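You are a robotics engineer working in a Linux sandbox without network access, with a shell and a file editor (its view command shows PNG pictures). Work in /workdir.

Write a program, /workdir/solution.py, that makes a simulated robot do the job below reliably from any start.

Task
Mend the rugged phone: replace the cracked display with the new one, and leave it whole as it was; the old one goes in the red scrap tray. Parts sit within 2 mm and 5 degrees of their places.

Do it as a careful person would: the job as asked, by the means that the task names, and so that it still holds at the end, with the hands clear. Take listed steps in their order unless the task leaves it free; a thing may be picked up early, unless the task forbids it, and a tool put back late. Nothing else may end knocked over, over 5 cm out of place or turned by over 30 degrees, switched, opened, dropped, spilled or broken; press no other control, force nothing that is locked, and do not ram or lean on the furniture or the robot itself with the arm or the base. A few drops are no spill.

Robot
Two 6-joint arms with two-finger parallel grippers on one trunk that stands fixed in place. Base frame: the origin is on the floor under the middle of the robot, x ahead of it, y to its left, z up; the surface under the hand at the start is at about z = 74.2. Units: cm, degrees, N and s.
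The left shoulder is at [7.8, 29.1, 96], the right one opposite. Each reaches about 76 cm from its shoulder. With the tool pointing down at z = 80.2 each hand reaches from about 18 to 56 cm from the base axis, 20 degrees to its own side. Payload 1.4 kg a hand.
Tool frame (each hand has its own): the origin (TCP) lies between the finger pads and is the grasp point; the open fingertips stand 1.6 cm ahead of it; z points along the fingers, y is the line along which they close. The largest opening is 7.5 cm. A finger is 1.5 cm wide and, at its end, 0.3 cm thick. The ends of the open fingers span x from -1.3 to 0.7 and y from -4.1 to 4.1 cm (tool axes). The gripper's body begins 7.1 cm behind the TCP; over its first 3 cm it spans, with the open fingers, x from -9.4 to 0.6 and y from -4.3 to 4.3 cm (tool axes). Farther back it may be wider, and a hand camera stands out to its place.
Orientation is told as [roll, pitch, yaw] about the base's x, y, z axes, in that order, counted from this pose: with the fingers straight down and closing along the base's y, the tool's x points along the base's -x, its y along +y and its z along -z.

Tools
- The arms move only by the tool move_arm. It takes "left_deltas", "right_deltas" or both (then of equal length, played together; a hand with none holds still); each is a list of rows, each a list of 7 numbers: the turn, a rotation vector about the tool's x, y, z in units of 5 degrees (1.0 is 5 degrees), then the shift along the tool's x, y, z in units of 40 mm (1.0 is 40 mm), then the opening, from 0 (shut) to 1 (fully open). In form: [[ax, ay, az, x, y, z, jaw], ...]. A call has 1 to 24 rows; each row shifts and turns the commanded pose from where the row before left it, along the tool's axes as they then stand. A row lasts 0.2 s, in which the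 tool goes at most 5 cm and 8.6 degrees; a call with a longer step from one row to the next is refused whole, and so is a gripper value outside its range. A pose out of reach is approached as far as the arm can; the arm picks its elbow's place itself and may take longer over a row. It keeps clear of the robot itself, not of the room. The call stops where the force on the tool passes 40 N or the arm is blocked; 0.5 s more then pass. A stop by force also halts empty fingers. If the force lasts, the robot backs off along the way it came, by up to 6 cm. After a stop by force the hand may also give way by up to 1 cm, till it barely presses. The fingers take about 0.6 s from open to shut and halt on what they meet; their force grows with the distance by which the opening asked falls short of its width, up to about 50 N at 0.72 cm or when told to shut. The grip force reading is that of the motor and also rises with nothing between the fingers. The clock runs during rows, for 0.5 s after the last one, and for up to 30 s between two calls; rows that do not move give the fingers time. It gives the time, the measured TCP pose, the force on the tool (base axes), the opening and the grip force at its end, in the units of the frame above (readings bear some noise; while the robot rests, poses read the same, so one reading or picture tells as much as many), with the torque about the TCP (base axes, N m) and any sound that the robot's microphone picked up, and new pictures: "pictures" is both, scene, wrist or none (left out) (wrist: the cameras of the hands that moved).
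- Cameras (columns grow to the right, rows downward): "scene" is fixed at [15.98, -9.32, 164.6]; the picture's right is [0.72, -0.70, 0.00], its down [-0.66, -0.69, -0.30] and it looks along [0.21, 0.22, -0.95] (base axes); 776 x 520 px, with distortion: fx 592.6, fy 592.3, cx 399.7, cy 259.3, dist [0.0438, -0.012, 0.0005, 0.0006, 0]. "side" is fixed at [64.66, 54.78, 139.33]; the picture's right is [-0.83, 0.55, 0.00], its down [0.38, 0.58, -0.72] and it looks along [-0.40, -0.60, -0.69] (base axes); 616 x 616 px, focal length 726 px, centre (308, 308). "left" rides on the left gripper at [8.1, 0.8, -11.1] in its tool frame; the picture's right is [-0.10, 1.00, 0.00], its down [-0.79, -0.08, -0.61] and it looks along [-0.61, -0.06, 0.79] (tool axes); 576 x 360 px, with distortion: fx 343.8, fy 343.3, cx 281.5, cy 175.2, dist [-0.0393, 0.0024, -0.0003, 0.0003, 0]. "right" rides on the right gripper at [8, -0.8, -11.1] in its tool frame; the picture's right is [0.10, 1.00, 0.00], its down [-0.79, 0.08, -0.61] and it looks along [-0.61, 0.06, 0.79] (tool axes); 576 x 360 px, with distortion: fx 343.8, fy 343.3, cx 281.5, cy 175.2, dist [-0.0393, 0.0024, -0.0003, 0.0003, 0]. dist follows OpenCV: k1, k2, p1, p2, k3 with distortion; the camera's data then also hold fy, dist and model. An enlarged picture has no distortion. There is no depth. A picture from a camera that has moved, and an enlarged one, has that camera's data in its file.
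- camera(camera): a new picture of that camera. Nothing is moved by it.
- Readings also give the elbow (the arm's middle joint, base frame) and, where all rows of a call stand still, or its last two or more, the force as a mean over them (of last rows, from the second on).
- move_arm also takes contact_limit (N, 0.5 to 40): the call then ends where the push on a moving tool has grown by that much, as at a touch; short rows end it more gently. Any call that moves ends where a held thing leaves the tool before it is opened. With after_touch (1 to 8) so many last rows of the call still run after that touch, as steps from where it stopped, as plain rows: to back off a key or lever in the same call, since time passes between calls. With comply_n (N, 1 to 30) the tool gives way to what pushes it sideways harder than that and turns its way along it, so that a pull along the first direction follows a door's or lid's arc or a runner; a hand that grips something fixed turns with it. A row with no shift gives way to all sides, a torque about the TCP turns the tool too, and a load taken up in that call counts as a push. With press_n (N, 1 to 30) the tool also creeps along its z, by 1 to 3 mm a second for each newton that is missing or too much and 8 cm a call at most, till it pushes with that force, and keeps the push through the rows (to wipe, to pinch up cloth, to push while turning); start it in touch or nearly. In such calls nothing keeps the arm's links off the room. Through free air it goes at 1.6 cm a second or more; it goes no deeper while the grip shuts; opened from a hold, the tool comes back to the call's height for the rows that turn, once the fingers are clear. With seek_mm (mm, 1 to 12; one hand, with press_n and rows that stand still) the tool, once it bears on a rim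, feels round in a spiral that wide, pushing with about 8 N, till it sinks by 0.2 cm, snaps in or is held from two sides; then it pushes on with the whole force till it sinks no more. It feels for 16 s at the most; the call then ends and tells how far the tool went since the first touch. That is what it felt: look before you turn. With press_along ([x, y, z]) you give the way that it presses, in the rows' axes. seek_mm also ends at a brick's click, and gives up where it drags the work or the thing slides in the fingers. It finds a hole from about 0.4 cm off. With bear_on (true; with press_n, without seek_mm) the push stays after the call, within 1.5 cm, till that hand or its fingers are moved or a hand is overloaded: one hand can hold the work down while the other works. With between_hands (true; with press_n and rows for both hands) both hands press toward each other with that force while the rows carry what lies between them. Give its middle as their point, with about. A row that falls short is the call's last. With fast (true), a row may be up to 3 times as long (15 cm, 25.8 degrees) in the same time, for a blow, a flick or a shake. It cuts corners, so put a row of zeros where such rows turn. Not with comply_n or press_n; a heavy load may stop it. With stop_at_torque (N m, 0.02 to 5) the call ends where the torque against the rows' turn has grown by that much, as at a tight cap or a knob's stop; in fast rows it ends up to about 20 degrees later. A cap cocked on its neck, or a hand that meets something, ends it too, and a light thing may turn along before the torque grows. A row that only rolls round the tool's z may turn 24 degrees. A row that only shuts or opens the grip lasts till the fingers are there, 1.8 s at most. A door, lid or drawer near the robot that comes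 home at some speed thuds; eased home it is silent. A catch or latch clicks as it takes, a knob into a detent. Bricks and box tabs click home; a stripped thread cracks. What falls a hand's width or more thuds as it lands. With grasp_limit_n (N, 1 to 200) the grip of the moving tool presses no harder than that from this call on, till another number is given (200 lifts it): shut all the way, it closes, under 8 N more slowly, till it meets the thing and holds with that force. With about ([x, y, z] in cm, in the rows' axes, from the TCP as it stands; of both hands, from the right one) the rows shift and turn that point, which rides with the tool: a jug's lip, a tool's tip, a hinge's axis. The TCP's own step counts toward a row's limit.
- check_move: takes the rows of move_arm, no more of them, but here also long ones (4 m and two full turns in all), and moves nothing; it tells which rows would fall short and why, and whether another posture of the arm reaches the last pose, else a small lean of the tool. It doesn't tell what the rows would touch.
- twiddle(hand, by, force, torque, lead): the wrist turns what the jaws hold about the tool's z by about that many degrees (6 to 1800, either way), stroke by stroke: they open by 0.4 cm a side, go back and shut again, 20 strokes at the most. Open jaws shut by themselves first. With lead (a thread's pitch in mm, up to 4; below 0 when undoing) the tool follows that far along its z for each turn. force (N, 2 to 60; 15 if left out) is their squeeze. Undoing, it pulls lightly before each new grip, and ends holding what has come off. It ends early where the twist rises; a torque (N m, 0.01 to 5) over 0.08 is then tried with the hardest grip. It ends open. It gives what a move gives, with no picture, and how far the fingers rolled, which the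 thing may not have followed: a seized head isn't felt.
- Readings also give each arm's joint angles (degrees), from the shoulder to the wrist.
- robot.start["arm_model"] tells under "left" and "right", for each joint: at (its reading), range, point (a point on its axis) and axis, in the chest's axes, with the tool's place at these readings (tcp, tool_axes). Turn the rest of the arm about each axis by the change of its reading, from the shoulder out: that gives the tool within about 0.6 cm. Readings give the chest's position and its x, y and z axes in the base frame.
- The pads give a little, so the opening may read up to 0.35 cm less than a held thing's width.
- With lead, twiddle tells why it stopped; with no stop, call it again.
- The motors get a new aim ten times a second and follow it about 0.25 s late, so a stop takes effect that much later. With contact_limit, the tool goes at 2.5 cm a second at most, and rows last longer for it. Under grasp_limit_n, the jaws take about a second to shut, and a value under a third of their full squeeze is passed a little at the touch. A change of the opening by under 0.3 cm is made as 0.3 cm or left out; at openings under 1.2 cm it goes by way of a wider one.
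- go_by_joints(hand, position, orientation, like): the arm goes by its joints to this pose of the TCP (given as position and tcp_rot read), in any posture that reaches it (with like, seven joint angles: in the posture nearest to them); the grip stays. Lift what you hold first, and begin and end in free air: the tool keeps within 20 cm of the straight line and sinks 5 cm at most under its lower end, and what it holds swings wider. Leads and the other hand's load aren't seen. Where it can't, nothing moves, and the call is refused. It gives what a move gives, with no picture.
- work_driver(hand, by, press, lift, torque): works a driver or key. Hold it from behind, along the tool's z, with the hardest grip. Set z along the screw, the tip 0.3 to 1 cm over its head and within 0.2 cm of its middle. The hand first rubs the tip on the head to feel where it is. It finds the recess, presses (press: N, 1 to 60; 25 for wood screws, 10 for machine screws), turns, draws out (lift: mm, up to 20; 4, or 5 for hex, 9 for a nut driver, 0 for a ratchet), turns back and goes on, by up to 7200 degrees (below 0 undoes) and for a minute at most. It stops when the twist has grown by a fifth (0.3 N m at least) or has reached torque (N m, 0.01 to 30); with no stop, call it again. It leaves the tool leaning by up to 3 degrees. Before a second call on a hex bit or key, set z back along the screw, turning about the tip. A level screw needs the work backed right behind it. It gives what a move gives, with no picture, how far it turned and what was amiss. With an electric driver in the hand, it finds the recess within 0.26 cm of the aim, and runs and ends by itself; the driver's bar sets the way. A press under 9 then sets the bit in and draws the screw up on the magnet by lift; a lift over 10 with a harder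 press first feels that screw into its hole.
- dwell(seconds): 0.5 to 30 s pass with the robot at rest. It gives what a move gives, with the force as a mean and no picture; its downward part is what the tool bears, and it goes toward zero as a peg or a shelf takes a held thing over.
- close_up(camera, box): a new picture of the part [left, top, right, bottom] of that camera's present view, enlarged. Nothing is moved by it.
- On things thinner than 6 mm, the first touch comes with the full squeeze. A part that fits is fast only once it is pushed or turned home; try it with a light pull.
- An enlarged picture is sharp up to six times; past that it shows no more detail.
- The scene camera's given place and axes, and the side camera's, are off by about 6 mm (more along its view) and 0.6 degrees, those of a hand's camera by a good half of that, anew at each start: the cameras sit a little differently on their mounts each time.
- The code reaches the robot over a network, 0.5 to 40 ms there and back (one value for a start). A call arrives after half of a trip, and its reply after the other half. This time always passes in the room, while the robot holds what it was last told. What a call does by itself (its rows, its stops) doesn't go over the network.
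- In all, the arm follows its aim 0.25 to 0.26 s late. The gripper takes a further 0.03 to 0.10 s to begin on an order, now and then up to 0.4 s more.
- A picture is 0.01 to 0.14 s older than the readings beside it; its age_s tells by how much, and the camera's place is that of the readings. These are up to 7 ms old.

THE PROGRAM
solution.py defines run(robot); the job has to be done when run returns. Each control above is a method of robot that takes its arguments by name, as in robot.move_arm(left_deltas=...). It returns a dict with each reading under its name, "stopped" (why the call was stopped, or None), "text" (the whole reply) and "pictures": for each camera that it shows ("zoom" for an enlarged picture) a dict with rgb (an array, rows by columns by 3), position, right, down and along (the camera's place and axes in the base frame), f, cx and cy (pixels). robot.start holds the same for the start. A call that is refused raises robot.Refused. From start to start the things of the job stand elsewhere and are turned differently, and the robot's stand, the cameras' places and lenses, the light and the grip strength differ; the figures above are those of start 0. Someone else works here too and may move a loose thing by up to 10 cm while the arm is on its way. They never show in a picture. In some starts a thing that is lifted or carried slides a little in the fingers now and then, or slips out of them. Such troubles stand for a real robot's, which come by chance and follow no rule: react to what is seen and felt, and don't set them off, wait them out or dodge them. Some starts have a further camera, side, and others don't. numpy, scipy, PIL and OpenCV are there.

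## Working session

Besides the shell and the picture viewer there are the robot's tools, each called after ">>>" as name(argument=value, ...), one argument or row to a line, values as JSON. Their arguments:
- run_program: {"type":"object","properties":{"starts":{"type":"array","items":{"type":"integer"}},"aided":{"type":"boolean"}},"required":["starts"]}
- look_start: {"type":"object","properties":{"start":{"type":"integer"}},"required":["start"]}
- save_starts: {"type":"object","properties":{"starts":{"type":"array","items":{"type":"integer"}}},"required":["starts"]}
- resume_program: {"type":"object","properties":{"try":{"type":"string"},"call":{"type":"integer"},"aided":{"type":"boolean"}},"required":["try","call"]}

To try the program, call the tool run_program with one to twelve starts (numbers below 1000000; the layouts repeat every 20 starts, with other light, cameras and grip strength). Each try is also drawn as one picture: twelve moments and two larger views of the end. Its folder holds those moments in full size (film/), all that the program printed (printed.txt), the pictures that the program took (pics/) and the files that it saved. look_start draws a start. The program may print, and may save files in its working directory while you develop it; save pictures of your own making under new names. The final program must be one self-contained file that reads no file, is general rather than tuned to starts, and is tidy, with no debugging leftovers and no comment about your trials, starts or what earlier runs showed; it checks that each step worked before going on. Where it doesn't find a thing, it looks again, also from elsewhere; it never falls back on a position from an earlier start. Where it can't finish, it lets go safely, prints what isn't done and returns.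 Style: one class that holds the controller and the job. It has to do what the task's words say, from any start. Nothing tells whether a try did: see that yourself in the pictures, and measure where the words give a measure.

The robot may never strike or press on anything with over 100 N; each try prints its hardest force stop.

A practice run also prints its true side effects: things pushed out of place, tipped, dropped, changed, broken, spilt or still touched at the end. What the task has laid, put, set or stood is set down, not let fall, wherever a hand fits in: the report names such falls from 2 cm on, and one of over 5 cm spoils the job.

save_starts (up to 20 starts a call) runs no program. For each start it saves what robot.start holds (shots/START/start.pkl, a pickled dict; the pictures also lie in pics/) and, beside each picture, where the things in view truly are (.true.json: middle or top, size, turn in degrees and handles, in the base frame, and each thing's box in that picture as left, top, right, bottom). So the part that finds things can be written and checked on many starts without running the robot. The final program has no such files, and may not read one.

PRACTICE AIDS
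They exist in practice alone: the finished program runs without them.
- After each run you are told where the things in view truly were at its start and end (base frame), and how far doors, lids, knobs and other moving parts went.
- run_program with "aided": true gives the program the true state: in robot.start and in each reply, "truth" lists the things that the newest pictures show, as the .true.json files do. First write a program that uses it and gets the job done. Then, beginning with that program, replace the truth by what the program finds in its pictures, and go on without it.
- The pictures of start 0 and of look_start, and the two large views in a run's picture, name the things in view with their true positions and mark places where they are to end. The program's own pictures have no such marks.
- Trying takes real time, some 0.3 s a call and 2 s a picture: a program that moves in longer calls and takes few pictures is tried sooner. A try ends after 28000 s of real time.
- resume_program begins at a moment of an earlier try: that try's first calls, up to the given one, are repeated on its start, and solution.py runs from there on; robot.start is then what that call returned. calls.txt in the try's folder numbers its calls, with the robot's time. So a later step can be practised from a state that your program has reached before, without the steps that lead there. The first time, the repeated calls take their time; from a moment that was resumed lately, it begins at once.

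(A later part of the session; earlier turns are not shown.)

>>> run_program(
  starts=[99,115,97,112,113,101],
  aided=true,
)

```text
start 99: the program ran to its end; ended at 341 s after 321 calls; force stops 0; side effects: none; picture: runs/060_start99/film.png
truly, at the start (base frame, cm): rugged phone body middle [43.0, -0.5, 76.3], turned -90.0 degrees; new display middle [44.5, 12.2, 75.5], turned -101.0 degrees; phone bezel middle [43.0, -0.5, 77.0], turned -90.0 degrees; orange bumper middle [49.6, -0.5, 77.1], turned -90.0 degrees; grey bumper middle [36.4, -0.5, 77.1], turned -90.0 degrees; cracked display middle [43.0, -0.5, 76.8], turned -90.0 degrees; scrap top [43.0, -23.0, 74.6], turned -90.0 degrees; screen rest middle [44.5, 12.2, 74.7], turned -104.0 degrees; red scrap tray middle [43.0, -23.0, 75.4], turned -90.0 degrees; leaflet middle [64.8, -8.1, 87.5], turned -94.0 degrees; purple cloth middle [41.8, -48.2, 75.5], its own corners [[45.0, -41.5, 74.2], [38.7, -46.9, 74.1], [36.2, -58.6, 74.1], [52.6, -47.1, 74.1]], 25% lying open
truly, at the end (base frame, cm): rugged phone body middle [43.0, -0.5, 76.3], turned -90.0 degrees; new display middle [44.5, 12.2, 75.5], turned -101.0 degrees; display bracket middle [49.0, -0.5, 76.9], turned -90.0 degrees; display bracket middle [37.0, -0.5, 76.9], turned -90.0 degrees; phone bezel middle [43.4, 23.8, 74.5], turned -90.0 degrees; orange bumper middle [40.7, -11.1, 74.9], turned -90.0 degrees; grey bumper middle [34.0, -11.3, 74.9], turned -90.0 degrees; cracked display middle [43.0, -0.4, 76.8], turned -90.0 degrees; scrap top [43.0, -23.0, 74.6], turned -90.0 degrees; purple cloth middle [41.8, -48.2, 75.5], its own corners [[45.0, -41.5, 74.2], [38.7, -46.9, 74.1], [36.2, -58.6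, 74.1], [52.6, -47.1, 74.1]], 25% lying open; red scrap tray middle [43.0, -23.0, 75.4], turned -90.0 degrees; screen rest middle [44.5, 12.2, 74.7], turned -104.0 degrees
0 ok ; 6 ok ; 10 right ok ; 16 left ok ; 23 ok ; 27 grey bumper ok ; 79 orange bumper ok ; Trouble: a pose was out of reach of the right arm.
Trouble: a pose was out of reach of the right arm.
Trouble: a pose was out of reach of the right arm.
Trouble: a pose was out of reach of the right arm.
140 bezel ok 4; Trouble: the near bracket is out of reach.
Trouble: the near bracket is out of reach.
Trouble: the near bracket is out of reach.
Trouble: the near bracket is out of reach.
Trouble: the near bracket is out of reach.
Trouble: the near bracket is out of reach.
Trouble: the near bracket is out of reach.
Trouble: the near bracket is out of reach.
Trouble: the near bracket is out of reach.
217 near bracket FAILED 8; 315 ok ; Not done: take off the near bracket, take off the far bracket, lay the cracked display in the tray, fit the new display, fit the far bracket, fit the near bracket, fit the bezel, fit the orange bumper, fit the grey bumper.
calls 321 t 340.9

start 115: the program ran to its end; ended at 686 s after 579 calls; force stops 0; side effects: none; picture: runs/060_start115/film.png
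truly, at the start (base frame, cm): rugged phone body middle [38.0, 4.5, 76.3], turned -90.0 degrees; new display middle [38.8, 16.9, 75.5], turned -63.0 degrees; phone bezel middle [38.0, 4.5, 77.0], turned -90.0 degrees; orange bumper middle [44.6, 4.5, 77.1], turned -90.0 degrees; grey bumper middle [31.4, 4.5, 77.1], turned -90.0 degrees; cracked display middle [38.0, 4.5, 76.8], turned -90.0 degrees; scrap top [38.0, -18.0, 74.6], turned -90.0 degrees; red scrap tray middle [38.0, -18.0, 75.4], turned -90.0 degrees; screen rest middle [38.8, 16.9, 74.7], turned -66.0 degrees; purple cloth middle [36.8, -43.2, 75.5], its own corners [[40.0, -36.5, 74.2], [33.7, -41.9, 74.1], [31.2, -53.6, 74.1], [47.6, -42.1, 74.1]], 25% lying open; leaflet middle [69.7, 0.6, 87.5], turned -88.0 degrees
truly, at the end (base frame, cm): rugged phone body middle [38.0, 4.5, 76.3], turned -90.0 degrees; new display middle [38.0, 4.6, 76.8], turned -90.0 degrees; phone bezel middle [38.0, 4.5, 77.0], turned -90.0 degrees; orange bumper middle [44.7, 4.5, 77.1], turned -90.0 degrees; grey bumper middle [31.4, 4.5, 77.1], turned -91.0 degrees; cracked display middle [38.0, -18.2, 74.8], turned -90.0 degrees; scrap top [38.0, -18.0, 74.6], turned -90.0 degrees; purple cloth middle [36.8, -43.2, 75.5], its own corners [[40.0, -36.5, 74.2], [33.7, -41.9, 74.1], [31.2, -53.6, 74.1], [47.6, -42.1, 74.1]], 25% lying open; red scrap tray middle [38.0, -18.0, 75.4], turned -90.0 degrees; screen rest middle [38.8, 16.9, 74.7], turned -66.0 degrees
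0 ok ; 6 ok ; 10 right ok ; 16 left ok ; 23 ok ; 27 grey bumper ok ; 77 orange bumper ok ; 128 bezel ok ; 183 near bracket ok ; 209 far bracket ok ; 234 cracked display ok ; 266 new display ok ; 323 far bracket ok ; 367 near bracket ok ; 410 bezel ok ; 452 orange bumper ok ; Trouble: a pose was out of reach of the left arm.
489 grey bumper ok 1; 574 ok ; The phone is mended.
calls 579 t 685.9

start 97: the program ran to its end; ended at 729 s after 650 calls; force stops 0; side effects: none; picture: runs/060_start97/film.png
truly, at the start (base frame, cm): rugged phone body middle [43.0, 9.5, 76.3], turned -90.0 degrees; new display middle [44.5, 28.4, 75.5], turned -79.0 degrees; phone bezel middle [43.0, 9.5, 77.0], turned -90.0 degrees; orange bumper middle [49.6, 9.5, 77.1], turned -90.0 degrees; grey bumper middle [36.4, 9.5, 77.1], turned -90.0 degrees; cracked display middle [43.0, 9.5, 76.8], turned -90.0 degrees; scrap top [43.0, -13.0, 74.6], turned -90.0 degrees; red scrap tray middle [43.0, -13.0, 75.4], turned -90.0 degrees; screen rest middle [44.5, 28.4, 74.7], turned -82.0 degrees; purple cloth middle [41.8, -38.2, 75.5], its own corners [[45.0, -31.5, 74.2], [38.7, -36.9, 74.1], [36.2, -48.6, 74.1], [52.6, -37.1, 74.1]], 25% lying open; leaflet middle [69.3, 16.0, 87.5], turned -90.0 degrees
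truly, at the end (base frame, cm): rugged phone body middle [43.0, 9.5, 76.3], turned -90.0 degrees; new display middle [43.0, 9.5, 76.8], turned -90.0 degrees; display bracket middle [48.9, 9.5, 76.9], turned -90.0 degrees; phone bezel middle [43.0, 9.5, 77.0], turned -90.0 degrees; orange bumper middle [49.6, 9.5, 77.1], turned -90.0 degrees; grey bumper middle [36.3, 9.5, 77.1], turned -90.0 degrees; cracked display middle [42.9, -13.2, 74.8], turned -90.0 degrees; scrap top [43.0, -13.0, 74.6], turned -90.0 degrees; purple cloth middle [41.8, -38.2, 75.5], its own corners [[45.0, -31.5, 74.2], [38.7, -36.9, 74.1], [36.2, -48.6, 74.1], [52.6, -37.1, 74.1]], 25% lying open; screen rest middle [44.5, 28.4, 74.7], turned -82.0 degrees; red scrap tray middle [43.0, -13.0, 75.4], turned -90.0 degrees
0 ok ; 6 ok ; 10 right ok ; 16 left ok ; 23 ok ; 27 grey bumper ok ; 81 orange bumper ok ; 127 bezel ok ; 182 near bracket ok ; 210 far bracket ok ; 241 cracked display ok ; 277 new display ok ; 364 far bracket ok ; 447 near bracket ok ; 486 bezel ok ; 555 orange bumper ok ; 607 grey bumper ok ; 645 ok ; The phone is mended.
calls 650 t 729.2

start 112: the program ran to its end; ended at 690 s after 560 calls; force stops 0; side effects: none; picture: runs/060_start112/film.png
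truly, at the start (base frame, cm): rugged phone body middle [48.0, 14.5, 76.3], turned -90.0 degrees; new display middle [35.9, 26.8, 75.5], turned -120.0 degrees; phone bezel middle [48.0, 14.5, 77.0], turned -90.0 degrees; orange bumper middle [54.6, 14.5, 77.1], turned -90.0 degrees; grey bumper middle [41.4, 14.5, 77.1], turned -90.0 degrees; cracked display middle [48.0, 14.5, 76.8], turned -90.0 degrees; scrap top [48.0, -8.0, 74.6], turned -90.0 degrees; screen rest middle [35.9, 26.8, 74.7], turned -123.0 degrees; red scrap tray middle [48.0, -8.0, 75.4], turned -90.0 degrees; purple cloth middle [46.8, -33.2, 75.5], its own corners [[50.0, -26.5, 74.2], [43.7, -31.9, 74.1], [41.2, -43.6, 74.1], [57.6, -32.1, 74.1]], 25% lying open
truly, at the end (base frame, cm): rugged phone body middle [48.0, 14.5, 76.3], turned -90.0 degrees; new display middle [48.0, 14.5, 76.8], turned -90.0 degrees; display bracket middle [54.0, 14.5, 76.9], turned -91.0 degrees; phone bezel middle [48.0, 14.5, 77.0], turned -91.0 degrees; orange bumper middle [54.7, 14.5, 77.1], turned -91.0 degrees; grey bumper middle [41.4, 14.5, 77.1], turned -90.0 degrees; cracked display middle [48.3, -8.1, 74.8], turned -91.0 degrees; scrap top [48.0, -8.0, 74.6], turned -90.0 degrees; screen rest middle [35.9, 26.8, 74.7], turned -123.0 degrees; purple cloth middle [46.8, -33.2, 75.5], its own corners [[50.0, -26.5, 74.2], [43.7, -31.9, 74.1], [41.2, -43.6, 74.1], [57.6, -32.1, 74.1]], 25% lying open; red scrap tray middle [48.0, -8.0, 75.4], turned -90.0 degrees
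0 ok ; 6 ok ; 10 right ok ; 16 left ok ; 23 ok ; 35 grey bumper ok ; 85 orange bumper ok ; 144 bezel ok ; 209 near bracket ok ; 235 far bracket ok ; 265 cracked display ok ; 291 new display ok ; 356 far bracket ok ; 391 near bracket ok ; 427 bezel ok ; 478 orange bumper ok ; 515 grey bumper ok ; 555 ok ; The phone is mended.
calls 560 t 690.1

start 113: the program ran to its end; ended at 827 s after 714 calls; force stops 0; side effects: none; picture: runs/060_start113/film.png
truly, at the start (base frame, cm): rugged phone body middle [43.0, 19.5, 76.3], turned -90.0 degrees; new display middle [32.9, 32.8, 75.5], turned -74.0 degrees; phone bezel middle [43.0, 19.5, 77.0], turned -90.0 degrees; orange bumper middle [49.6, 19.5, 77.1], turned -90.0 degrees; grey bumper middle [36.3, 19.5, 77.1], turned -90.0 degrees; cracked display middle [43.0, 19.5, 76.8], turned -90.0 degrees; scrap top [43.0, -3.0, 74.6], turned -90.0 degrees; screen rest middle [32.9, 32.8, 74.7], turned -77.0 degrees; red scrap tray middle [43.0, -3.0, 75.4], turned -90.0 degrees; purple cloth middle [41.8, -28.2, 75.5], its own corners [[45.0, -21.5, 74.2], [38.8, -26.9, 74.1], [36.2, -38.6, 74.1], [52.6, -27.1, 74.1]], 25% lying open; leaflet middle [69.6, 17.5, 87.5], turned -76.0 degrees
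truly, at the end (base frame, cm): rugged phone body middle [43.0, 19.5, 76.3], turned -90.0 degrees; new display middle [42.9, 19.5, 76.8], turned -90.0 degrees; display bracket middle [37.0, 19.5, 76.9], turned -89.0 degrees; phone bezel middle [43.0, 19.5, 77.0], turned -90.0 degrees; orange bumper middle [49.6, 19.5, 77.1], turned -89.0 degrees; grey bumper middle [36.3, 19.5, 77.1], turned -90.0 degrees; cracked display middle [43.0, -2.8, 74.8], turned -90.0 degrees; scrap top [43.0, -3.0, 74.6], turned -90.0 degrees; screen rest middle [32.9, 32.8, 74.7], turned -77.0 degrees; purple cloth middle [41.8, -28.2, 75.5], its own corners [[45.0, -21.5, 74.2], [38.8, -26.9, 74.1], [36.2, -38.6, 74.1], [52.6, -27.1, 74.1]], 25% lying open; red scrap tray middle [43.0, -3.0, 75.4], turned -90.0 degrees
0 ok ; 6 ok ; 10 right ok ; 16 left ok ; 24 ok ; 32 grey bumper ok ; 85 orange bumper ok ; 133 bezel ok ; 199 near bracket ok ; 226 far bracket ok ; 266 cracked display ok ; 295 new display ok ; 338 far bracket ok ; Trouble: stopped in row 15 (left hand): the held thing left the tool; the commanded pose is now the measured one.
413 near bracket ok 1; 570 bezel ok ; 620 orange bumper ok ; 662 grey bumper ok ; 709 ok ; The phone is mended.
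calls 714 t 827.2

start 101: the program ran to its end; ended at 759 s after 677 calls; force stops 0; side effects: none; picture: runs/060_start101/film.png
truly, at the start (base frame, cm): rugged phone body middle [43.0, -0.5, 76.3], turned -90.0 degrees; new display middle [34.1, 13.3, 75.5], turned -62.0 degrees; phone bezel middle [43.0, -0.5, 77.0], turned -90.0 degrees; orange bumper middle [49.6, -0.5, 77.1], turned -90.0 degrees; grey bumper middle [36.4, -0.5, 77.1], turned -90.0 degrees; cracked display middle [43.0, -0.5, 76.8], turned -90.0 degrees; scrap top [43.0, -23.0, 74.6], turned -90.0 degrees; screen rest middle [34.1, 13.3, 74.7], turned -65.0 degrees; red scrap tray middle [43.0, -23.0, 75.4], turned -90.0 degrees; purple cloth middle [41.8, -48.2, 75.5], its own corners [[45.0, -41.5, 74.2], [38.7, -46.9, 74.1], [36.2, -58.6, 74.1], [52.6, -47.1, 74.1]], 25% lying open; leaflet middle [71.5, 6.6, 87.5], turned -84.0 degrees
truly, at the end (base frame, cm): rugged phone body middle [43.0, -0.5, 76.3], turned -90.0 degrees; new display middle [43.1, -0.5, 76.8], turned -90.0 degrees; display bracket middle [49.1, -0.5, 76.9], turned -90.0 degrees; display bracket middle [37.1, -0.5, 76.9], turned -90.0 degrees; phone bezel middle [43.0, -0.5, 77.0], turned -90.0 degrees; orange bumper middle [49.7, -0.5, 77.1], turned -89.0 degrees; grey bumper middle [36.4, -0.5, 77.1], turned -90.0 degrees; cracked display middle [43.1, -23.3, 74.8], turned -91.0 degrees; scrap top [43.0, -23.0, 74.6], turned -90.0 degrees; purple cloth middle [41.8, -48.2, 75.5], its own corners [[45.0, -41.5, 74.2], [38.7, -46.9, 74.1], [36.2, -58.6, 74.1], [52.6, -47.1, 74.1]], 25% lying open; red scrap tray middle [43.0, -23.0, 75.4], turned -90.0 degrees; screen rest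 middle [34.1, 13.3, 74.7], turned -65.0 degrees
0 ok ; 6 ok ; 10 right ok ; 16 left ok ; 23 ok ; 27 grey bumper ok ; 77 orange bumper ok ; 136 bezel ok ; 192 near bracket ok ; 220 far bracket ok ; 245 cracked display ok ; 275 new display ok ; 335 far bracket ok ; Trouble: the near bracket does not go into its seat.
372 near bracket ok 1; 512 bezel ok ; 562 orange bumper ok ; 635 grey bumper ok ; 672 ok ; The phone is mended.
calls 677 t 759.3
```

```bash
cd /workdir; grep -v " see " runs/060_start99/dev.txt | grep -v TRUTH | cut -c1-330 | sed -n 18,75p; echo; grep -v " see " runs/060_start115/dev.txt | grep -v TRUTH | cut -c1-260 | tail -22
```

```text
[79]   lay grey bumper [ 34.8  -11.6   74.2   -0.07] -> [ 34.64 -11.24  74.56  -0.48]
[79] =====  orange bumper t=129
[83]   plan_pull orange bumper at -0.3 lean 21 hold 0.9 strength 10.4 q [ 29.  43. 133. -49.  81. 100.] apart 2.7
[116]   grasp orange bumper w=6.55 lean 21 held [-0.03  0.   -0.01 -0.76 -2.05 -0.  ]
[122]   hold_down tip [1.51 0.63 2.9 ] want [0.92 0.35 2.95] F [1.2, 0.4, 6.6]
[123] HEARD pop
[140]   lay orange bumper [ 41.4  -11.    74.2   -0.07] -> [ 41.44 -10.99  74.46   0.11]
[140] =====  bezel t=221
[147] CHECK right hand would fall short: row 2, 3, 4 (row 2: joint 4 at its end (1 is at the shoulder); short by 17.3 cm and 61.0 degrees; no clear posture reaches the last pose from here)
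[147]   plan_pull bezel at -6.5 lean 31 hold -0.3 strength 13.0 q [24. 64. 60. 53. 55. 26.] apart 1.5
[170]   grasp bezel w=5.9 lean 31 held [-0.14 -0.    0.    0.24 -0.05  0.  ]
[176]   hold_down tip [-0.58  0.7   2.88] want [-0.29  0.7   2.95] F [1.7, -1.0, 10.0]
[177] HEARD pop
[180] REACH as the arm can: row 3 (row 3: the arm would meet the other arm; short by 1.3 cm and 1.0 degrees)
right joints allow a turn about the tool's z of: [0.0
[182] TROUBLE in command a pose was out of reach of the right arm
[185] REACH as the arm can: row 3 (row 3: the arm would meet the other arm; short by 0.5 cm and 0.0 degrees)
right joints allow a turn about the tool's z of: [0.0
[189] TROUBLE in command a pose was out of reach of the right arm
[192] REACH as the arm can: row 1 (row 1: the arm would meet the other arm; short by 2.6 cm and 2.0 degrees)
right joints allow a turn about the tool's z of: [0.0
[196] TROUBLE in command a pose was out of reach of the right arm
[199] REACH as the arm can: row 1 (row 1: the arm would meet the other arm; short by 2.6 cm and 2.0 degrees)
right joints allow a turn about the tool's z of: [0.0
[203] TROUBLE in command a pose was out of reach of the right arm
[217]   lay bezel [43.8  23.2  74.2  -0.07] -> [44.25 22.94 74.01  0.08]
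[217] =====  near bracket t=316
[218] CHECK left hand would fall short: row 1, 2 (row 1: the arm would meet the other arm; short by 3.7 cm and 5.0 degrees; no clear posture reaches the last pose from here; it does with the tool turned by [-30.0
[219] CHECK left hand would fall short: row 1, 2 (row 1: the arm would meet the other arm; short by 2.5 cm and 3.0 degrees; no clear posture reaches the last pose from here; it does with the tool turned by [-30.0
[220] CHECK left hand would fall short: row 1, 2 (row 1: the arm would meet the other arm; short by 1.4 cm and 1.0 degrees; no clear posture reaches the last pose from here; it does with the tool turned by [-11.0
[221] CHECK left hand would fall short: row 2 (row 2: the arm would meet the other arm; short by 3.1 cm and 0.0 degrees; no clear posture reaches the last pose from here; it does with the tool turned by [-11.0, -
[222] CHECK left hand would fall short: row 1, 2 (row 1: the arm would meet the other arm; short by 4.5 cm and 7.0 degrees; no clear posture reaches the last pose from here; it does with the tool turned by [-30.0
[223] CHECK left hand would fall short: row 2 (row 2: the arm would meet the other arm; short by 2.5 cm and 0.0 degrees; no clear posture reaches the last pose from here; it does with the tool turned by [-14.0, 1
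[224] CHECK left hand would fall short: row 2 (row 2: the arm would meet the other arm; short by 2.2 cm and 0.0 degrees; no clear posture reaches the last pose from here; it does with the tool turned by [-14.0, 1
[225] CHECK left hand would fall short: row 2 (row 2: the arm would meet the other arm; short by 2.8 cm and 0.0 degrees; no clear posture reaches the last pose from here; it does with the tool turned by [-13.0, 1
[226] CHECK left hand would fall short: row 1, 2 (row 1: the arm would meet the other arm; short by 6.0 cm and 11.0 degrees; no clear posture reaches the last pose from here; it does with the tool turned by [-29.
[226] TROUBLE in take the near bracket is out of reach
[230] CHECK left hand would fall short: row 1, 2 (row 1: the arm would meet the other arm; short by 3.9 cm and 5.0 degrees; no clear posture reaches the last pose from here; it does with the tool turned by [-30.0
[231] CHECK left hand would fall short: row 1, 2 (row 1: the arm would meet the other arm; short by 2.8 cm and 3.0 degrees; no clear posture reaches the last pose from here; it does with the tool turned by [-30.0
[232] CHECK left hand would fall short: row 1, 2 (row 1: the arm would meet the other arm; short by 1.2 cm and 1.0 degrees; no clear posture reaches the last pose from here; it does with the tool turned by [-30.0
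[233] CHECK left hand would fall short: row 2 (row 2: the arm would meet the other arm; short by 4.0 cm and 0.0 degrees; no clear posture reaches the last pose from here; it does with the tool turned by [-11.0, -
[234] CHECK left hand would fall short: row 1, 2 (row 1: the arm would meet the other arm; short by 4.8 cm and 8.0 degrees; no clear posture reaches the last pose from here; it does with the tool turned by [-30.0
[235] CHECK left hand would fall short: row 2 (row 2: the arm would meet the other arm; short by 3.4 cm and 0.0 degrees; no clear posture reaches the last pose from here; it does with the tool turned by [-11.0, -
[236] CHECK left hand would fall short: row 2 (row 2: the arm would meet the other arm; short by 2.9 cm and 0.0 degrees; no clear posture reaches the last pose from here; it does with the tool turned by [-14.0, 1
[237] CHECK left hand would fall short: row 2 (row 2: the arm would meet the other arm; short by 3.4 cm and 0.0 degrees; no clear posture reaches the last pose from here; it does with the tool turned by [-13.0, 1
[238] CHECK left hand would fall short: row 1, 2 (row 1: the arm would meet the other arm; short by 5.9 cm and 10.0 degrees; no clear posture reaches the last pose from here; it does with the tool turned by [-29.
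[238] TROUBLE in take the near bracket is out of reach
[241] CHECK left hand would fall short: row 1, 2 (row 1: the arm would meet the other arm; short by 4.9 cm and 7.0 degrees; no clear posture reaches the last pose from here; it does with the tool turned by [-30.0
[242] CHECK left hand would fall short: row 1, 2 (row 1: the arm would meet the other arm; short by 3.2 cm and 4.0 degrees; no clear posture reaches the last pose from here; it does with the tool turned by [-30.0
[243] CHECK left hand would fall short: row 1, 2 (row 1: the arm would meet the other arm; short by 1.7 cm and 2.0 degrees; no clear posture reaches the last pose from here; it does with the tool turned by [-30.0
[244] CHECK left hand would fall short: row 2 (row 2: the arm would meet the other arm; short by 4.5 cm and 0.0 degrees; no clear posture reaches the last pose from here; it does with the tool turned by [-11.0, -
[245] CHECK left hand would fall short: row 1, 2 (row 1: the arm would meet the other arm; short by 5.8 cm and 10.0 degrees; no clear posture reaches the last pose from here; it does with the tool turned by [-30.
[246] CHECK left hand would fall short: row 2 (row 2: the arm would meet the other arm; short by 4.0 cm and 0.0 degrees; no clear posture reaches the last pose from here; it does with the tool turned by [-11.0, -
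[247] CHECK left hand would fall short: row 2 (row 2: the arm would meet the other arm; short by 3.5 cm and 0.0 degrees; no clear posture reaches the last pose from here; it does with the tool turned by [-14.0, 1
[248] CHECK left hand would fall short: row 2 (row 2: the arm would meet the other arm; short by 4.0 cm and 0.0 degrees; no clear posture reaches the last pose from here; it does with the tool turned by [-13.0, 1
[249] CHECK left hand would fall short: row 1, 2 (row 1: the arm would meet the other arm; short by 6.3 cm and 12.0 degrees; no clear posture reaches the last pose from here; it does with the tool turned by [-29.
[249] TROUBLE in take the near bracket is out of reach
[252] CHECK left hand would fall short: row 1, 2 (row 1: the arm would meet the other arm; short by 5.6 cm and 8.0 degrees; no clear posture reaches the last pose from here; it does with the tool turned by [-30.0

[478]   lower orange bumper [ 0.11  0.04  0.77  0.11  0.19 -0.14]
[484] HEARD snap
[485]   press orange bumper True [ 0.07  0.04 -0.08 -0.03 -0.39  0.04]
[489]   sits orange bumper True [-0.  0. -0. -0. -0. -0.] [] TRUE [44.6, 4.5, 77.1] [76.4, 77.9] t0
[489] =====  grey bumper t=591
[505]   grasp grey bumper w=6.31 lean 20 held [-0.16  0.    0.03 -1.11  1.09 -0.  ]
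[507]   measure_hold grey bumper [0.54 0.   1.96]
[515]   align grey bumper [-0.15  0.  ] -> [-0.11 -0.02]
[516]   lower grey bumper [-0.24  0.13  0.68  0.14  0.27 -0.17]
[520] REACH as the arm can: row 1 (row 1: the arm would meet the robot's body; short by 1.2 cm and 2.0 degrees)
right_position: [27.39, -36.17, 94.88]
right_tcp_r
[522] TROUBLE in command a pose was out of reach of the left arm
[536]   lay grey bumper [36.   28.6  74.2  -0.05] -> [35.57 28.57 74.17  0.73]
[547]   grasp grey bumper w=6.33 lean -0 held [ 0.06  0.   -0.04 -0.15 -0.04 -0.  ]
[549]   measure_hold grey bumper [-0.04  0.    2.08]
[561]   align grey bumper [-0.15  0.  ] -> [-0.14  0.02]
[562]   lower grey bumper [-0.27  0.14  0.83  0.28  0.48 -0.12]
[569] HEARD snap
[570]   press grey bumper True [ 0.08  0.04  0.03  0.2   0.38 -0.06]
[574]   sits grey bumper True [-0. -0. -0.  0. -0. -0.] [] TRUE [31.4, 4.5, 77.1] [76.4, 77.9] t0
[574] ===== withdraw t=678
```

```bash
cd /workdir; grep -v " see " runs/060_start101/dev.txt | grep -v "TRUTH\|CHECK" | cut -c1-160 | awk -F'[][]' '$2>=335 && $2<=640' | grep -v " lower "
```

```text
[335]   sits new display True [-0.02  0.04 -0.    0.   -0.   -0.04] [] TRUE [42.9, -0.5, 76.8] [76.6, 77.1] t0
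[335] =====  far bracket t=439
[351]   grasp far bracket w=4.29 lean 20 held [ 0.06  0.   -0.13  0.02  0.26 -0.  ]
[353]   measure_hold far bracket [ 0.47 -0.    1.85]
[359]   align far bracket (0, 0.3) -> [-0.03  0.23]
[361]   feel far bracket [ 0.16  0.26  0.33  0.53 -0.45 -0.62] hold [0.48 0.   1.92] TRUE [49.1, -0.2, 77.3] [77.1, 77.5] t1
[365]   align far bracket [0. 0.] -> [ 0.03 -0.07]
[367]   sits far bracket True [-0.03 -0.02  0.   -0.15  0.41  0.  ] [0] TRUE [48.9, -0.5, 76.9] [76.7, 77.2] t2
[371]   sits far bracket True [-0.07 -0.03  0.05  0.01 -0.11 -0.03] [] TRUE [48.9, -0.5, 76.9] [76.7, 77.1] t0
[372] =====  near bracket t=472
[392]   grasp near bracket w=4.29 lean -0 held [-0.17  0.   -0.04  0.2   0.87 -0.  ]
[394]   measure_hold near bracket [-0.1   0.01  1.76]
[399]   align near bracket (0, 0.3) -> [-0.05  0.19]
[401]   feel near bracket [-0.24  0.11  0.33 -0.15 -0.4   0.13] hold [0.09 0.03 1.47] TRUE [36.9, -0.4, 77.0] [76.7, 77.2] t1
[405]   align near bracket [0. 0.] -> [-0.04 -0.01]
[407]   sits near bracket False [-0.05  0.06  0.64 -0.11 -0.59 -0.23] [0] TRUE [37.2, -0.5, 77.3] [77.1, 77.5] t1
[418]   align near bracket [0. 0.] -> [ 0.03 -0.02]
[420]   sits near bracket False [ 0.11 -0.1   0.64 -0.18 -0.13  0.05] [0] TRUE [37.4, -0.7, 77.3] [77.1, 77.5] t1
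[423]   align near bracket [0.07 0.  ] -> [ 0.02 -0.  ]
[425]   sits near bracket False [ 0.12 -0.1   0.63 -0.49 -0.38 -0.03] [0] TRUE [37.4, -0.7, 77.3] [77.1, 77.5] t1
[436]   align near bracket [-0.07  0.  ] -> [-0.08  0.01]
[438]   sits near bracket False [ 0.   -0.06  0.63 -0.27  0.12  0.27] [0] TRUE [37.2, -0.6, 77.3] [77.1, 77.5] t1
[440]   align near bracket [ 0.   -0.07] -> [ 0.01 -0.02]
[442]   sits near bracket False [ 0.21 -0.16  0.62 -0.59 -0.3  -0.48] [0] TRUE [37.4, -0.7, 77.3] [77.1, 77.5] t1
[446]   align near bracket [0.   0.07] -> [0.04 0.07]
[448]   sits near bracket False [ 0.14 -0.02  0.63 -0.44 -0.58  0.28] [0] TRUE [37.4, -0.6, 77.3] [77.1, 77.5] t1
[452]   align near bracket [0.14 0.  ] -> [0.15 0.07]
[454]   sits near bracket False [ 0.26 -0.03  0.64  0.02 -0.42  0.34] [0] TRUE [37.5, -0.6, 77.3] [77.0, 77.5] t1
[459]   align near bracket [-0.14  0.  ] -> [-0.13 -0.01]
[461]   sits near bracket False [-0.03 -0.1   0.62 -0.52 -0.14 -0.12] [0] TRUE [37.2, -0.7, 77.3] [77.1, 77.5] t1
[461] TROUBLE in fit the near bracket does not go into its seat
[475]   lay near bracket [32.4  22.   74.2   0.16] -> [32.36 22.17 74.16 -0.21]
[486]   grasp near bracket w=4.32 lean -0 held [-0.05  0.   -0.11  0.06  0.13  0.  ]
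[488]   measure_hold near bracket [-0.27  0.    1.76]
[495]   align near bracket (0, 0.3) -> [-0.02  0.23]
[497]   feel near bracket [ 0.03  0.29  0.33  0.1  -0.45 -0.44] hold [-0.31 -0.01  1.77] TRUE [37.0, -0.2, 77.3] [77.0, 77.5] t2
[505]   align near bracket [0. 0.] -> [-0.01 -0.08]
[507]   sits near bracket True [ 0.01 -0.05 -0.01 -0.44  0.37 -0.1 ] [0] TRUE [37.0, -0.6, 77.0] [76.7, 77.2] t1
[511]   sits near bracket True [-0.08 -0.03  0.06 -0.04 -0.    0.65] [] TRUE [37.0, -0.6, 76.9] [76.7, 77.1] t0
[512] =====  bezel t=596
[525]   grasp bezel w=5.92 lean -2 held [-0.06 -0.   -0.04  0.   -0.15  0.  ]
[527]   measure_hold bezel [-3.97 -0.02  1.59]
[540]   align bezel [0. 0.] -> [-0.01  0.03]
[542]   sits bezel True [-0.02  0.04  0.13  0.27 -0.12  0.34] [0] TRUE [42.9, -0.5, 77.1] [76.7, 77.5] t0
[546]   sits bezel True [-0.01  0.04  0.09 -0.01  0.14  0.24] [] TRUE [42.9, -0.5, 77.1] [76.7, 77.5] t0
[547]   grip w=4.96
[559] HEARD snap
[560]   press bezel True [-0.01  0.04  0.09 -0.01  0.14  0.24]
[562]   sits bezel True [ 0.  0.  0. -0. -0.  0.] [] TRUE [43.0, -0.5, 77.0] [76.6, 77.3] t0
[562] =====  orange bumper t=644
[579]   grasp orange bumper w=6.34 lean 20 held [ 0.16  0.   -0.01  0.02 -1.01  0.  ]
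[581]   measure_hold orange bumper [ 0.39 -0.    1.92]
[600]   align orange bumper [0.15 0.  ] -> [ 0.29 -0.  ]
[610]   press orange bumper False [ 0.25  0.05  0.4  -0.67 -0.21  0.29]
[622]   align orange bumper [0.15 0.  ] -> [ 0.16 -0.05]
[630] HEARD snap
[631]   press orange bumper True [-0.38 -0.05  0.17 -0.64  0.09 -0.31]
[635]   sits orange bumper True [ 0. -0.  0.  0.  0. -0.] [] TRUE [49.7, -0.5, 77.1] [76.4, 77.9] t0
[635] =====  grey bumper t=714
```

```bash
cd /workdir; grep -v " see " runs/060_start113/dev.txt | grep -v "CHECK" | cut -c1-160 | awk -F'[][]' '$2>=338 && $2<=570' | grep -v " lower "; echo; grep -v " see " runs/060_start97/dev.txt | grep -v "CHECK" | cut -c1-160 | awk -F'[][]' '$2>=277 && $2<=560' | grep -v " lower "
```

```text
[338]   sits new display True [-0.03  0.04 -0.    0.    0.   -0.29] [] TRUE [43.0, 19.6, 76.8] [76.6, 77.1] t0
[338] =====  far bracket t=481
[366]   grasp far bracket w=4.32 lean -0 held [-0.19  0.   -0.21 -0.02  0.41 -0.  ]
[368]   measure_hold far bracket [0.45 0.   1.65]
[374]   align far bracket (0, 0.3) -> [-0.07  0.22]
[376]   feel far bracket [-0.19  0.25  0.33  0.14  0.14 -0.22] hold [0.48 0.01 1.59] TRUE [48.7, 19.8, 77.3] [77.0, 77.6] t2
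[381]   align far bracket [0. 0.] -> [ 0.08 -0.02]
[383]   sits far bracket True [ 0.05 -0.05  0.05 -0.36  0.38  0.22] [0] TRUE [48.9, 19.5, 77.0] [76.7, 77.3] t3
[386]   align far bracket (0, 0.3) -> [0.04 0.16]
[388]   feel far bracket [ 0.05  0.15  0.33 -0.35 -0.34 -0.23] hold [ 0.44 -0.    1.59] TRUE [48.9, 19.7, 77.3] [77.0, 77.6] t3
[406]   align far bracket [0. 0.] -> [ 0.07 -0.06]
[408]   sits far bracket True [ 0.04 -0.04  0.15  0.12 -0.07 -0.07] [0] TRUE [48.9, 19.5, 77.1] [76.9, 77.4] t2
[412]   sits far bracket True [-0.04 -0.02  0.07  0.04 -0.03 -0.91] [] TRUE [48.9, 19.5, 76.9] [76.7, 77.1] t0
[413] =====  near bracket t=546
[449]   grasp near bracket w=4.32 lean -0 held [ 0.03  0.   -0.17 -0.18  0.42 -0.  ]
[451]   measure_hold near bracket [-0.3  -0.    1.85]
[453] STOPPED stopped in row 15 (left hand): the held thing left the tool; the commanded pose is now the measured one
[455] TROUBLE in command stopped in row 15 (left hand): the held thing left the tool; the commanded pose is now the measured one
[455]   lose near bracket [39.48 26.73 75.03 -1.04]
[462]    TRUTH near bracket [48.9, 19.5, 76.9] yaw -91.0 tilt 0
[462]    TRUTH near bracket [39.1, 27.7, 74.4] yaw -79.0 tilt 0
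[462]   seek near bracket [39.85 28.97 74.26 11.11] tilt [-0.62  3.91]
[468]    TRUTH near bracket [48.9, 19.5, 76.9] yaw -91.0 tilt 0
[468]    TRUTH near bracket [39.1, 27.7, 74.4] yaw -79.0 tilt 0
[470]    TRUTH near bracket [48.9, 19.5, 76.9] yaw -91.0 tilt 0
[470]    TRUTH near bracket [39.1, 27.7, 74.4] yaw -79.0 tilt 0
[477]    TRUTH near bracket [48.9, 19.5, 76.9] yaw -91.0 tilt 0
[477]    TRUTH near bracket [39.1, 27.7, 74.4] yaw -79.0 tilt 0
[480]    TRUTH near bracket [48.9, 19.5, 76.9] yaw -91.0 tilt 0
[480]    TRUTH near bracket [39.1, 27.7, 74.4] yaw -79.0 tilt 0
[482]   grasp near bracket w=4.32 lean 4 held [-0.03 -0.    0.1  -0.12  0.33  0.  ]
[495]   lay near bracket [42.6  48.4  74.2  -0.03] -> [42.16 48.32 74.32 -1.83]
[536]   grasp near bracket w=4.32 lean -0 held [-0.1   0.   -0.16  0.2   0.97  0.  ]
[538]   measure_hold near bracket [-0.2   0.02  1.86]
[548]   align near bracket (0, 0.3) -> [-0.02  0.29]
[550]   feel near bracket [-0.33  0.35  0.33  0.06  0.52  0.27] hold [-0.18  0.02  1.76] TRUE [36.6, 19.9, 77.3] [77.1, 77.5] t1
[558]   align near bracket [0. 0.] -> [-0.03 -0.02]
[560]   sits near bracket False [-0.07 -0.01  0.26 -0.59  0.05  0.1 ] [0] TRUE [36.8, 19.5, 77.2] [77.0, 77.4] t1
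[563]   align near bracket [0. 0.] -> [ 0.05 -0.01]
[565]   sits near bracket True [ 0.03 -0.01  0.    0.09  0.15  0.14] [0] TRUE [36.9, 19.5, 77.0] [76.7, 77.2] t1
[569]   sits near bracket True [-0.06  0.    0.06 -0.02 -0.    0.49] [] TRUE [36.9, 19.5, 76.9] [76.7, 77.1] t0
[570] =====  bezel t=686

[277] =====  new display t=404
[290]   grasp new display w=4.9 lean 0 held [ 0.05  0.   -0.09 -0.    0.15 -0.  ]
[292]   measure_hold new display [-3.06  0.01  1.86]
[298]   align new display (0, 0.4) -> [-0.05  0.28]
[300]   feel new display [-0.02  0.29  0.13  0.07 -0.22 -0.32] hold [-3.07  0.01  1.89] TRUE [43.0, 9.8, 77.0] [76.8, 77.2] t0
[310]   align new display [0. 0.] -> [ 0.02 -0.01]
[312]   sits new display False [-0.04 -0.    0.12 -0.33  0.57  0.21] [0.] TRUE [42.9, 9.6, 76.9] [76.6, 77.2] t1
[316]   align new display [0. 0.] -> [-0.03  0.02]
[318]   sits new display False [-0.06  0.01  0.11 -0.54  0.21 -0.14] [0.] TRUE [42.9, 9.5, 76.9] [76.7, 77.2] t1
[326]   align new display [0.03 0.  ] -> [-0.02 -0.04]
[328]   sits new display False [-0.1  -0.01  0.12 -0.41  0.52  0.03] [0.] TRUE [42.9, 9.5, 76.9] [76.6, 77.2] t1
[332]   align new display [-0.03  0.  ] -> [0.01 0.04]
[334]   sits new display False [-0.03  0.05  0.07 -0.27  0.08  0.04] [0.] TRUE [42.9, 9.6, 76.9] [76.6, 77.2] t0
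[342]   align new display [ 0.   -0.03] -> [ 0.03 -0.04]
[344]   sits new display False [-0.04 -0.01  0.07 -0.08  0.21  0.  ] [0.] TRUE [42.9, 9.5, 76.9] [76.6, 77.2] t0
[351]   align new display [0.   0.03] -> [0.02 0.07]
[353]   sits new display False [-0.    0.07  0.03  0.04 -0.05 -0.22] [0.] TRUE [43.0, 9.6, 76.9] [76.6, 77.1] t0
[355]   align new display [0.07 0.  ] -> [ 0.14 -0.04]
[357]   sits new display True [ 0.03  0.01 -0.01  0.07 -0.01  0.14] [0.] TRUE [43.0, 9.6, 76.8] [76.6, 77.1] t0
[361]   sits new display True [ 0.03  0.02 -0.    0.   -0.    0.05] [] TRUE [43.0, 9.6, 76.8] [76.6, 77.1] t0
[364]   sits new display True [ 0.02  0.02 -0.    0.   -0.    0.05] [] TRUE [43.0, 9.6, 76.8] [76.6, 77.1] t0
[364] =====  far bracket t=474
[408]   grasp far bracket w=4.3 lean 5 held [-0.1   0.   -0.1  -0.09  0.32 -0.  ]
[410]   measure_hold far bracket [0.45 0.01 1.9 ]
[420]   align far bracket (0, 0.3) -> [-0.02  0.25]
[422]   feel far bracket [-0.05  0.27  0.33  0.2  -0.09  0.19] hold [0.48 0.01 1.85] TRUE [48.9, 9.8, 77.3] [77.1, 77.6] t2
[440]   align far bracket [0. 0.] -> [-0.04  0.  ]
[442]   sits far bracket True [ 0.03 -0.   -0.01 -0.28  0.43 -0.03] [0] TRUE [48.9, 9.5, 77.0] [76.7, 77.2] t1
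[446]   sits far bracket True [-0.06  0.01  0.05  0.02 -0.03 -0.32] [] TRUE [48.9, 9.5, 76.9] [76.7, 77.1] t0
[447] =====  near bracket t=544
[465]   grasp near bracket w=4.3 lean 0 held [-0.1  -0.   -0.02  0.07  0.36  0.  ]
[467]   measure_hold near bracket [-0.18  0.    1.75]
[473]   align near bracket (0, 0.3) -> [0.03 0.31]
[475]   feel near bracket [ 0.06  0.33  0.33  0.4  -0.84 -0.08] hold [-0.17 -0.    1.69] TRUE [37.0, 9.9, 77.3] [77.1, 77.5] t1
[479]   align near bracket [0. 0.] -> [0.02 0.  ]
[481]   sits near bracket True [ 0.    0.04  0.04  0.01  0.15 -0.19] [0] TRUE [36.9, 9.6, 77.0] [76.7, 77.2] t2
[485]   sits near bracket True [-0.07  0.05  0.04  0.04  0.01 -0.82] [] TRUE [36.9, 9.6, 76.9] [76.7, 77.1] t0
[486] =====  bezel t=577
[513]   grasp bezel w=5.92 lean 0 held [ 0.3   0.    0.01  1.03 -0.83  0.  ]
[515]   measure_hold bezel [-4.28 -0.04  1.69]
[531]   align bezel [0. 0.] -> [ 0.02 -0.03]
[533]   sits bezel True [-0.02  0.01  0.09 -0.14  0.06 -0.22] [0] TRUE [42.9, 9.5, 77.1] [76.7, 77.5] t0
[537]   sits bezel True [-0.01  0.    0.09 -0.1   0.11 -0.24] [] TRUE [42.9, 9.5, 77.1] [76.7, 77.4] t0
[538]   grip w=4.95
[552] HEARD snap
[553]   press bezel True [-0.01  0.    0.09 -0.1   0.11 -0.24]
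[555]   sits bezel True [ 0.  0. -0. -0. -0. -0.] [] TRUE [43.0, 9.5, 77.0] [76.6, 77.3] t0
[555] =====  orange bumper t=636
```

```bash
cd /workdir; cat /tmp/j.py | head -30; grep " see " runs/060_start113/dev.txt | awk -F'[][]' '$2>=495 && $2<=538' | cut -c1-140; python3 /tmp/j.py 60:113 497 537
```

```text
import sys; sys.path.insert(0,'/workdir/dev')
from dv import *
st=pickle.load(open('/workdir/shots/0/start.pkl','rb')); arm=arm_model(st,'left')
L=[c for c in pickle.load(open(rundir(sys.argv[1])+'/log.pkl','rb'))['calls']]
aim=None
for a,b in zip(L,L[1:]):
    if b['kw'].get('hand')=='left': aim=pose(b['kw']['position'],turn(*b['kw']['orientation'])@DOWN)
    elif 'left_deltas' in b['kw'] and aim is not None:
        for row in b['kw']['left_deltas']: aim=aim@twist(np.r_[np.array(row[3:6])*4,np.array(row[:3])*5])
    if int(sys.argv[2])<=b['n']<=int(sys.argv[3]):
        q0,q1=(np.array(c['rep']['left_joint angles'])[JOINTS] for c in (a,b))
        R=pose(b['rep']['left_position'],turn(*b['rep']['left_tcp_rot'])@DOWN)
        print(b['n'],'J' if 'hand' in b['kw'] else len(b['kw'].get('left_deltas',[])),R[:3,3],'dq',q1-q0,'lag',np.linalg.solve(jacobian(arm,q1),gap(aim,R)))
[495]    see l near br s1.3 0.97 near [ 0.01  0.17  0.12  0.02 -0.05 -1.69]
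[499]    see l near br s2 0.89 near [-0.11 -0.13 -0.29  0.01 -0.04  0.19]
[501]    see l near br s0.6 0.98 near [-0.04  0.01 -0.09  0.02 -0.05 -0.35]
[510]    see l near br s0 0.96 near [ 0.08  0.    0.08  0.   -0.02  0.22]
[526]    see l near br s0 0.92 near [ 0.01 -0.01 -0.01  0.01 -0.02 -0.13]
[538]    see l near br s0.4 0.94 near [ 0.05  0.02  0.06  0.06 -0.04 -0.08]
497 2 [41.53 46.78 78.53] dq [ 0.7  3.1 -4.3  4.4  2.1 -0.9] lag [ 0.2   1.18 -0.73  1.08  0.99 -1.05]
498 J [41.48 46.81 78.54] dq [ 0.   0.   0.   0.1  0.2 -0.1] lag [ 0.2   1.22 -0.78  1.04  0.86 -0.94]
500 4 [40.86 46.76 76.66] dq [-0.4  1.6  2.  -3.1 -0.1  0.2] lag [-0.21  1.17  1.05 -0.93 -0.03  0.9 ]
502 J [41.19 46.75 76.5 ] dq [ 0.1  0.2  0.  -0.8 -0.6 -0.5] lag [-0.07  1.42  0.1  -0.76 -0.92 -0.95]
503 4 [41.   46.51 75.87] dq [ 0.3  0.6  0.7 -0.9  0.3  0.4] lag [ 0.33  1.58  1.02 -1.01  1.25  0.69]
504 J [41.02 46.59 76.02] dq [-0.1 -0.2  0.   0.1  0.1 -0.1] lag [ 0.07 -0.03  0.07 -1.46  1.23  0.05]
505 J [41.02 46.62 75.99] dq [ 0.   0.   0.  -0.2  0.2  0. ] lag [-0.04 -0.31  1.68 -1.88  1.1  -0.09]
506 J [41.01 46.63 75.99] dq [0.1 0.  0.1 0.  0.  0. ] lag [-0.03 -0.24  1.63 -1.84  1.08  0.01]
507 J [41.   46.61 75.98] dq [-0.1 -0.1  0.2 -0.2 -0.1 -0.3] lag [-0.01 -0.09  1.4  -1.57  0.07 -1.06]
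508 J [40.99 46.62 75.98] dq [ 0.   0.   0.   0.   0.  -0.1] lag [ 0.03 -0.23  1.68 -1.87  0.05 -0.97]
509 J [40.98 46.6  75.98] dq [ 0.1 -0.3  0.5 -0.5  0.   0. ] lag [-0.05  0.02  1.24 -1.4  -0.08 -0.08]
511 J [40.96 46.67 75.99] dq [-0.3  0.   0.   0.1 -0.3  0. ] lag [-0.63 -0.24  0.12 -1.69 -1.38 -0.03]
512 J [40.96 46.67 76.  ] dq [ 0.   0.  -0.1  0.  -0.2  0. ] lag [-0.68 -0.2   0.04 -1.64 -1.49 -0.1 ]
513 J [40.97 46.71 75.98] dq [ 0.   0.   0.1 -0.2  0.4  0.6] lag [-0.13 -0.21  1.41 -1.56  1.    0.84]
514 J [41.02 46.58 75.99] dq [ 0.1 -0.1  0.   0.  -0.3  0. ] lag [-0.13 -0.22  0.11 -1.65 -1.16 -1.46]
515 J [41.02 46.63 75.98] dq [ 0.1  0.   0.2 -0.2  0.4  0. ] lag [-0.15 -0.15  1.34 -1.42  0.98 -0.08]
516 J [41.05 46.5  75.98] dq [ 0.  -0.2  0.3 -0.3 -0.3  0. ] lag [-0.12 -0.1  -0.14 -1.37 -1.18 -1.47]
517 J [40.99 46.68 76.01] dq [-0.4  0.  -0.1  0.1 -0.4 -0.1] lag [-0.61 -0.24  0.19 -1.71 -1.23  0.03]
518 J [40.98 46.7  75.99] dq [ 0.1 -0.1  0.1 -0.2  0.3  0. ] lag [-0.18 -0.23  1.5  -1.63  1.02 -0.07]
519 1 [40.93 46.61 76.03] dq [ 0.1 -0.2  0.4 -0.2 -0.1  0. ] lag [-0.09  0.05 -0.29  0.11  0.08 -0.09]
520 J [41.32 46.8  75.99] dq [ 0.   1.2 -2.1  1.4  0.  -0.2] lag [-0.08  1.42 -0.82  1.01 -0.11 -1.04]
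521 J [41.16 46.72 75.99] dq [0.  0.  0.  0.4 0.1 0. ] lag [-0.08 -0.35  1.73  0.49 -0.09 -0.07]
522 J [41.27 46.76 76.  ] dq [ 0.   0.   0.  -0.3 -0.1  0. ] lag [-0.07 -0.21  1.59 -1.22 -0.07 -0.1 ]
523 J [41.27 46.76 76.  ] dq [0.  0.  0.1 0.  0.  0. ] lag [-0.08 -0.25  1.66 -1.32 -0.11 -0.09]
524 J [41.27 46.76 76.  ] dq [ 0.  -0.2  0.3 -0.4  0.   0. ] lag [-0.07 -0.09  1.37 -0.99 -0.1  -0.1 ]
525 J [41.27 46.76 76.  ] dq [0. 0. 0. 0. 0. 0.] lag [-0.08 -0.28  1.68 -1.32 -0.1  -0.1 ]
527 J [41.27 46.76 76.  ] dq [0. 0. 0. 0. 0. 0.] lag [-0.08 -0.28  1.73 -1.39 -0.1  -0.1 ]
528 J [41.27 46.76 76.  ] dq [ 0.  -0.1  0.   0.   0.   0. ] lag [-0.06 -0.21  1.6  -1.25 -0.06 -0.08]
529 J [41.27 46.76 76.  ] dq [0. 0. 0. 0. 0. 0.] lag [-0.07 -0.24  1.64 -1.29 -0.08 -0.09]
530 J [41.27 46.76 76.  ] dq [0. 0. 0. 0. 0. 0.] lag [-0.07 -0.24  1.64 -1.29 -0.08 -0.09]
531 J [41.27 46.76 76.  ] dq [ 0.   0.   0.1 -0.1  0.   0. ] lag [-0.07 -0.23  1.64 -1.29 -0.08 -0.09]
532 J [41.27 46.76 76.01] dq [ 0.  -0.1  0.2 -0.3  0.   0. ] lag [-0.09 -0.14  1.51 -1.16 -0.11 -0.01]
533 J [41.27 46.76 76.01] dq [ 0.  -0.1  0.1  0.   0.   0. ] lag [-0.05 -0.21  1.63 -1.29 -0.04 -0.04]
534 J [41.26 46.76 76.01] dq [0. 0. 0. 0. 0. 0.] lag [-0.06 -0.24  1.68 -1.35 -0.06 -0.04]
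535 1 [41.23 46.72 76.04] dq [0.  0.  0.  0.1 0.  0. ] lag [-0.11 -0.19  0.14 -0.25 -0.11 -0.09]
536 3 [41.24 46.78 76.05] dq [ 0.  -0.1  0.  -0.1  0.1  0. ] lag [-0.04 -0.24  0.26 -0.32 -0.12 -0.11]
537 5 [41.2  46.74 77.3 ] dq [ 0.  -1.3 -0.8  2.6 -0.1  0. ] lag [-0.14 -2.18 -0.88  0.68 -0.11 -0.01]
```

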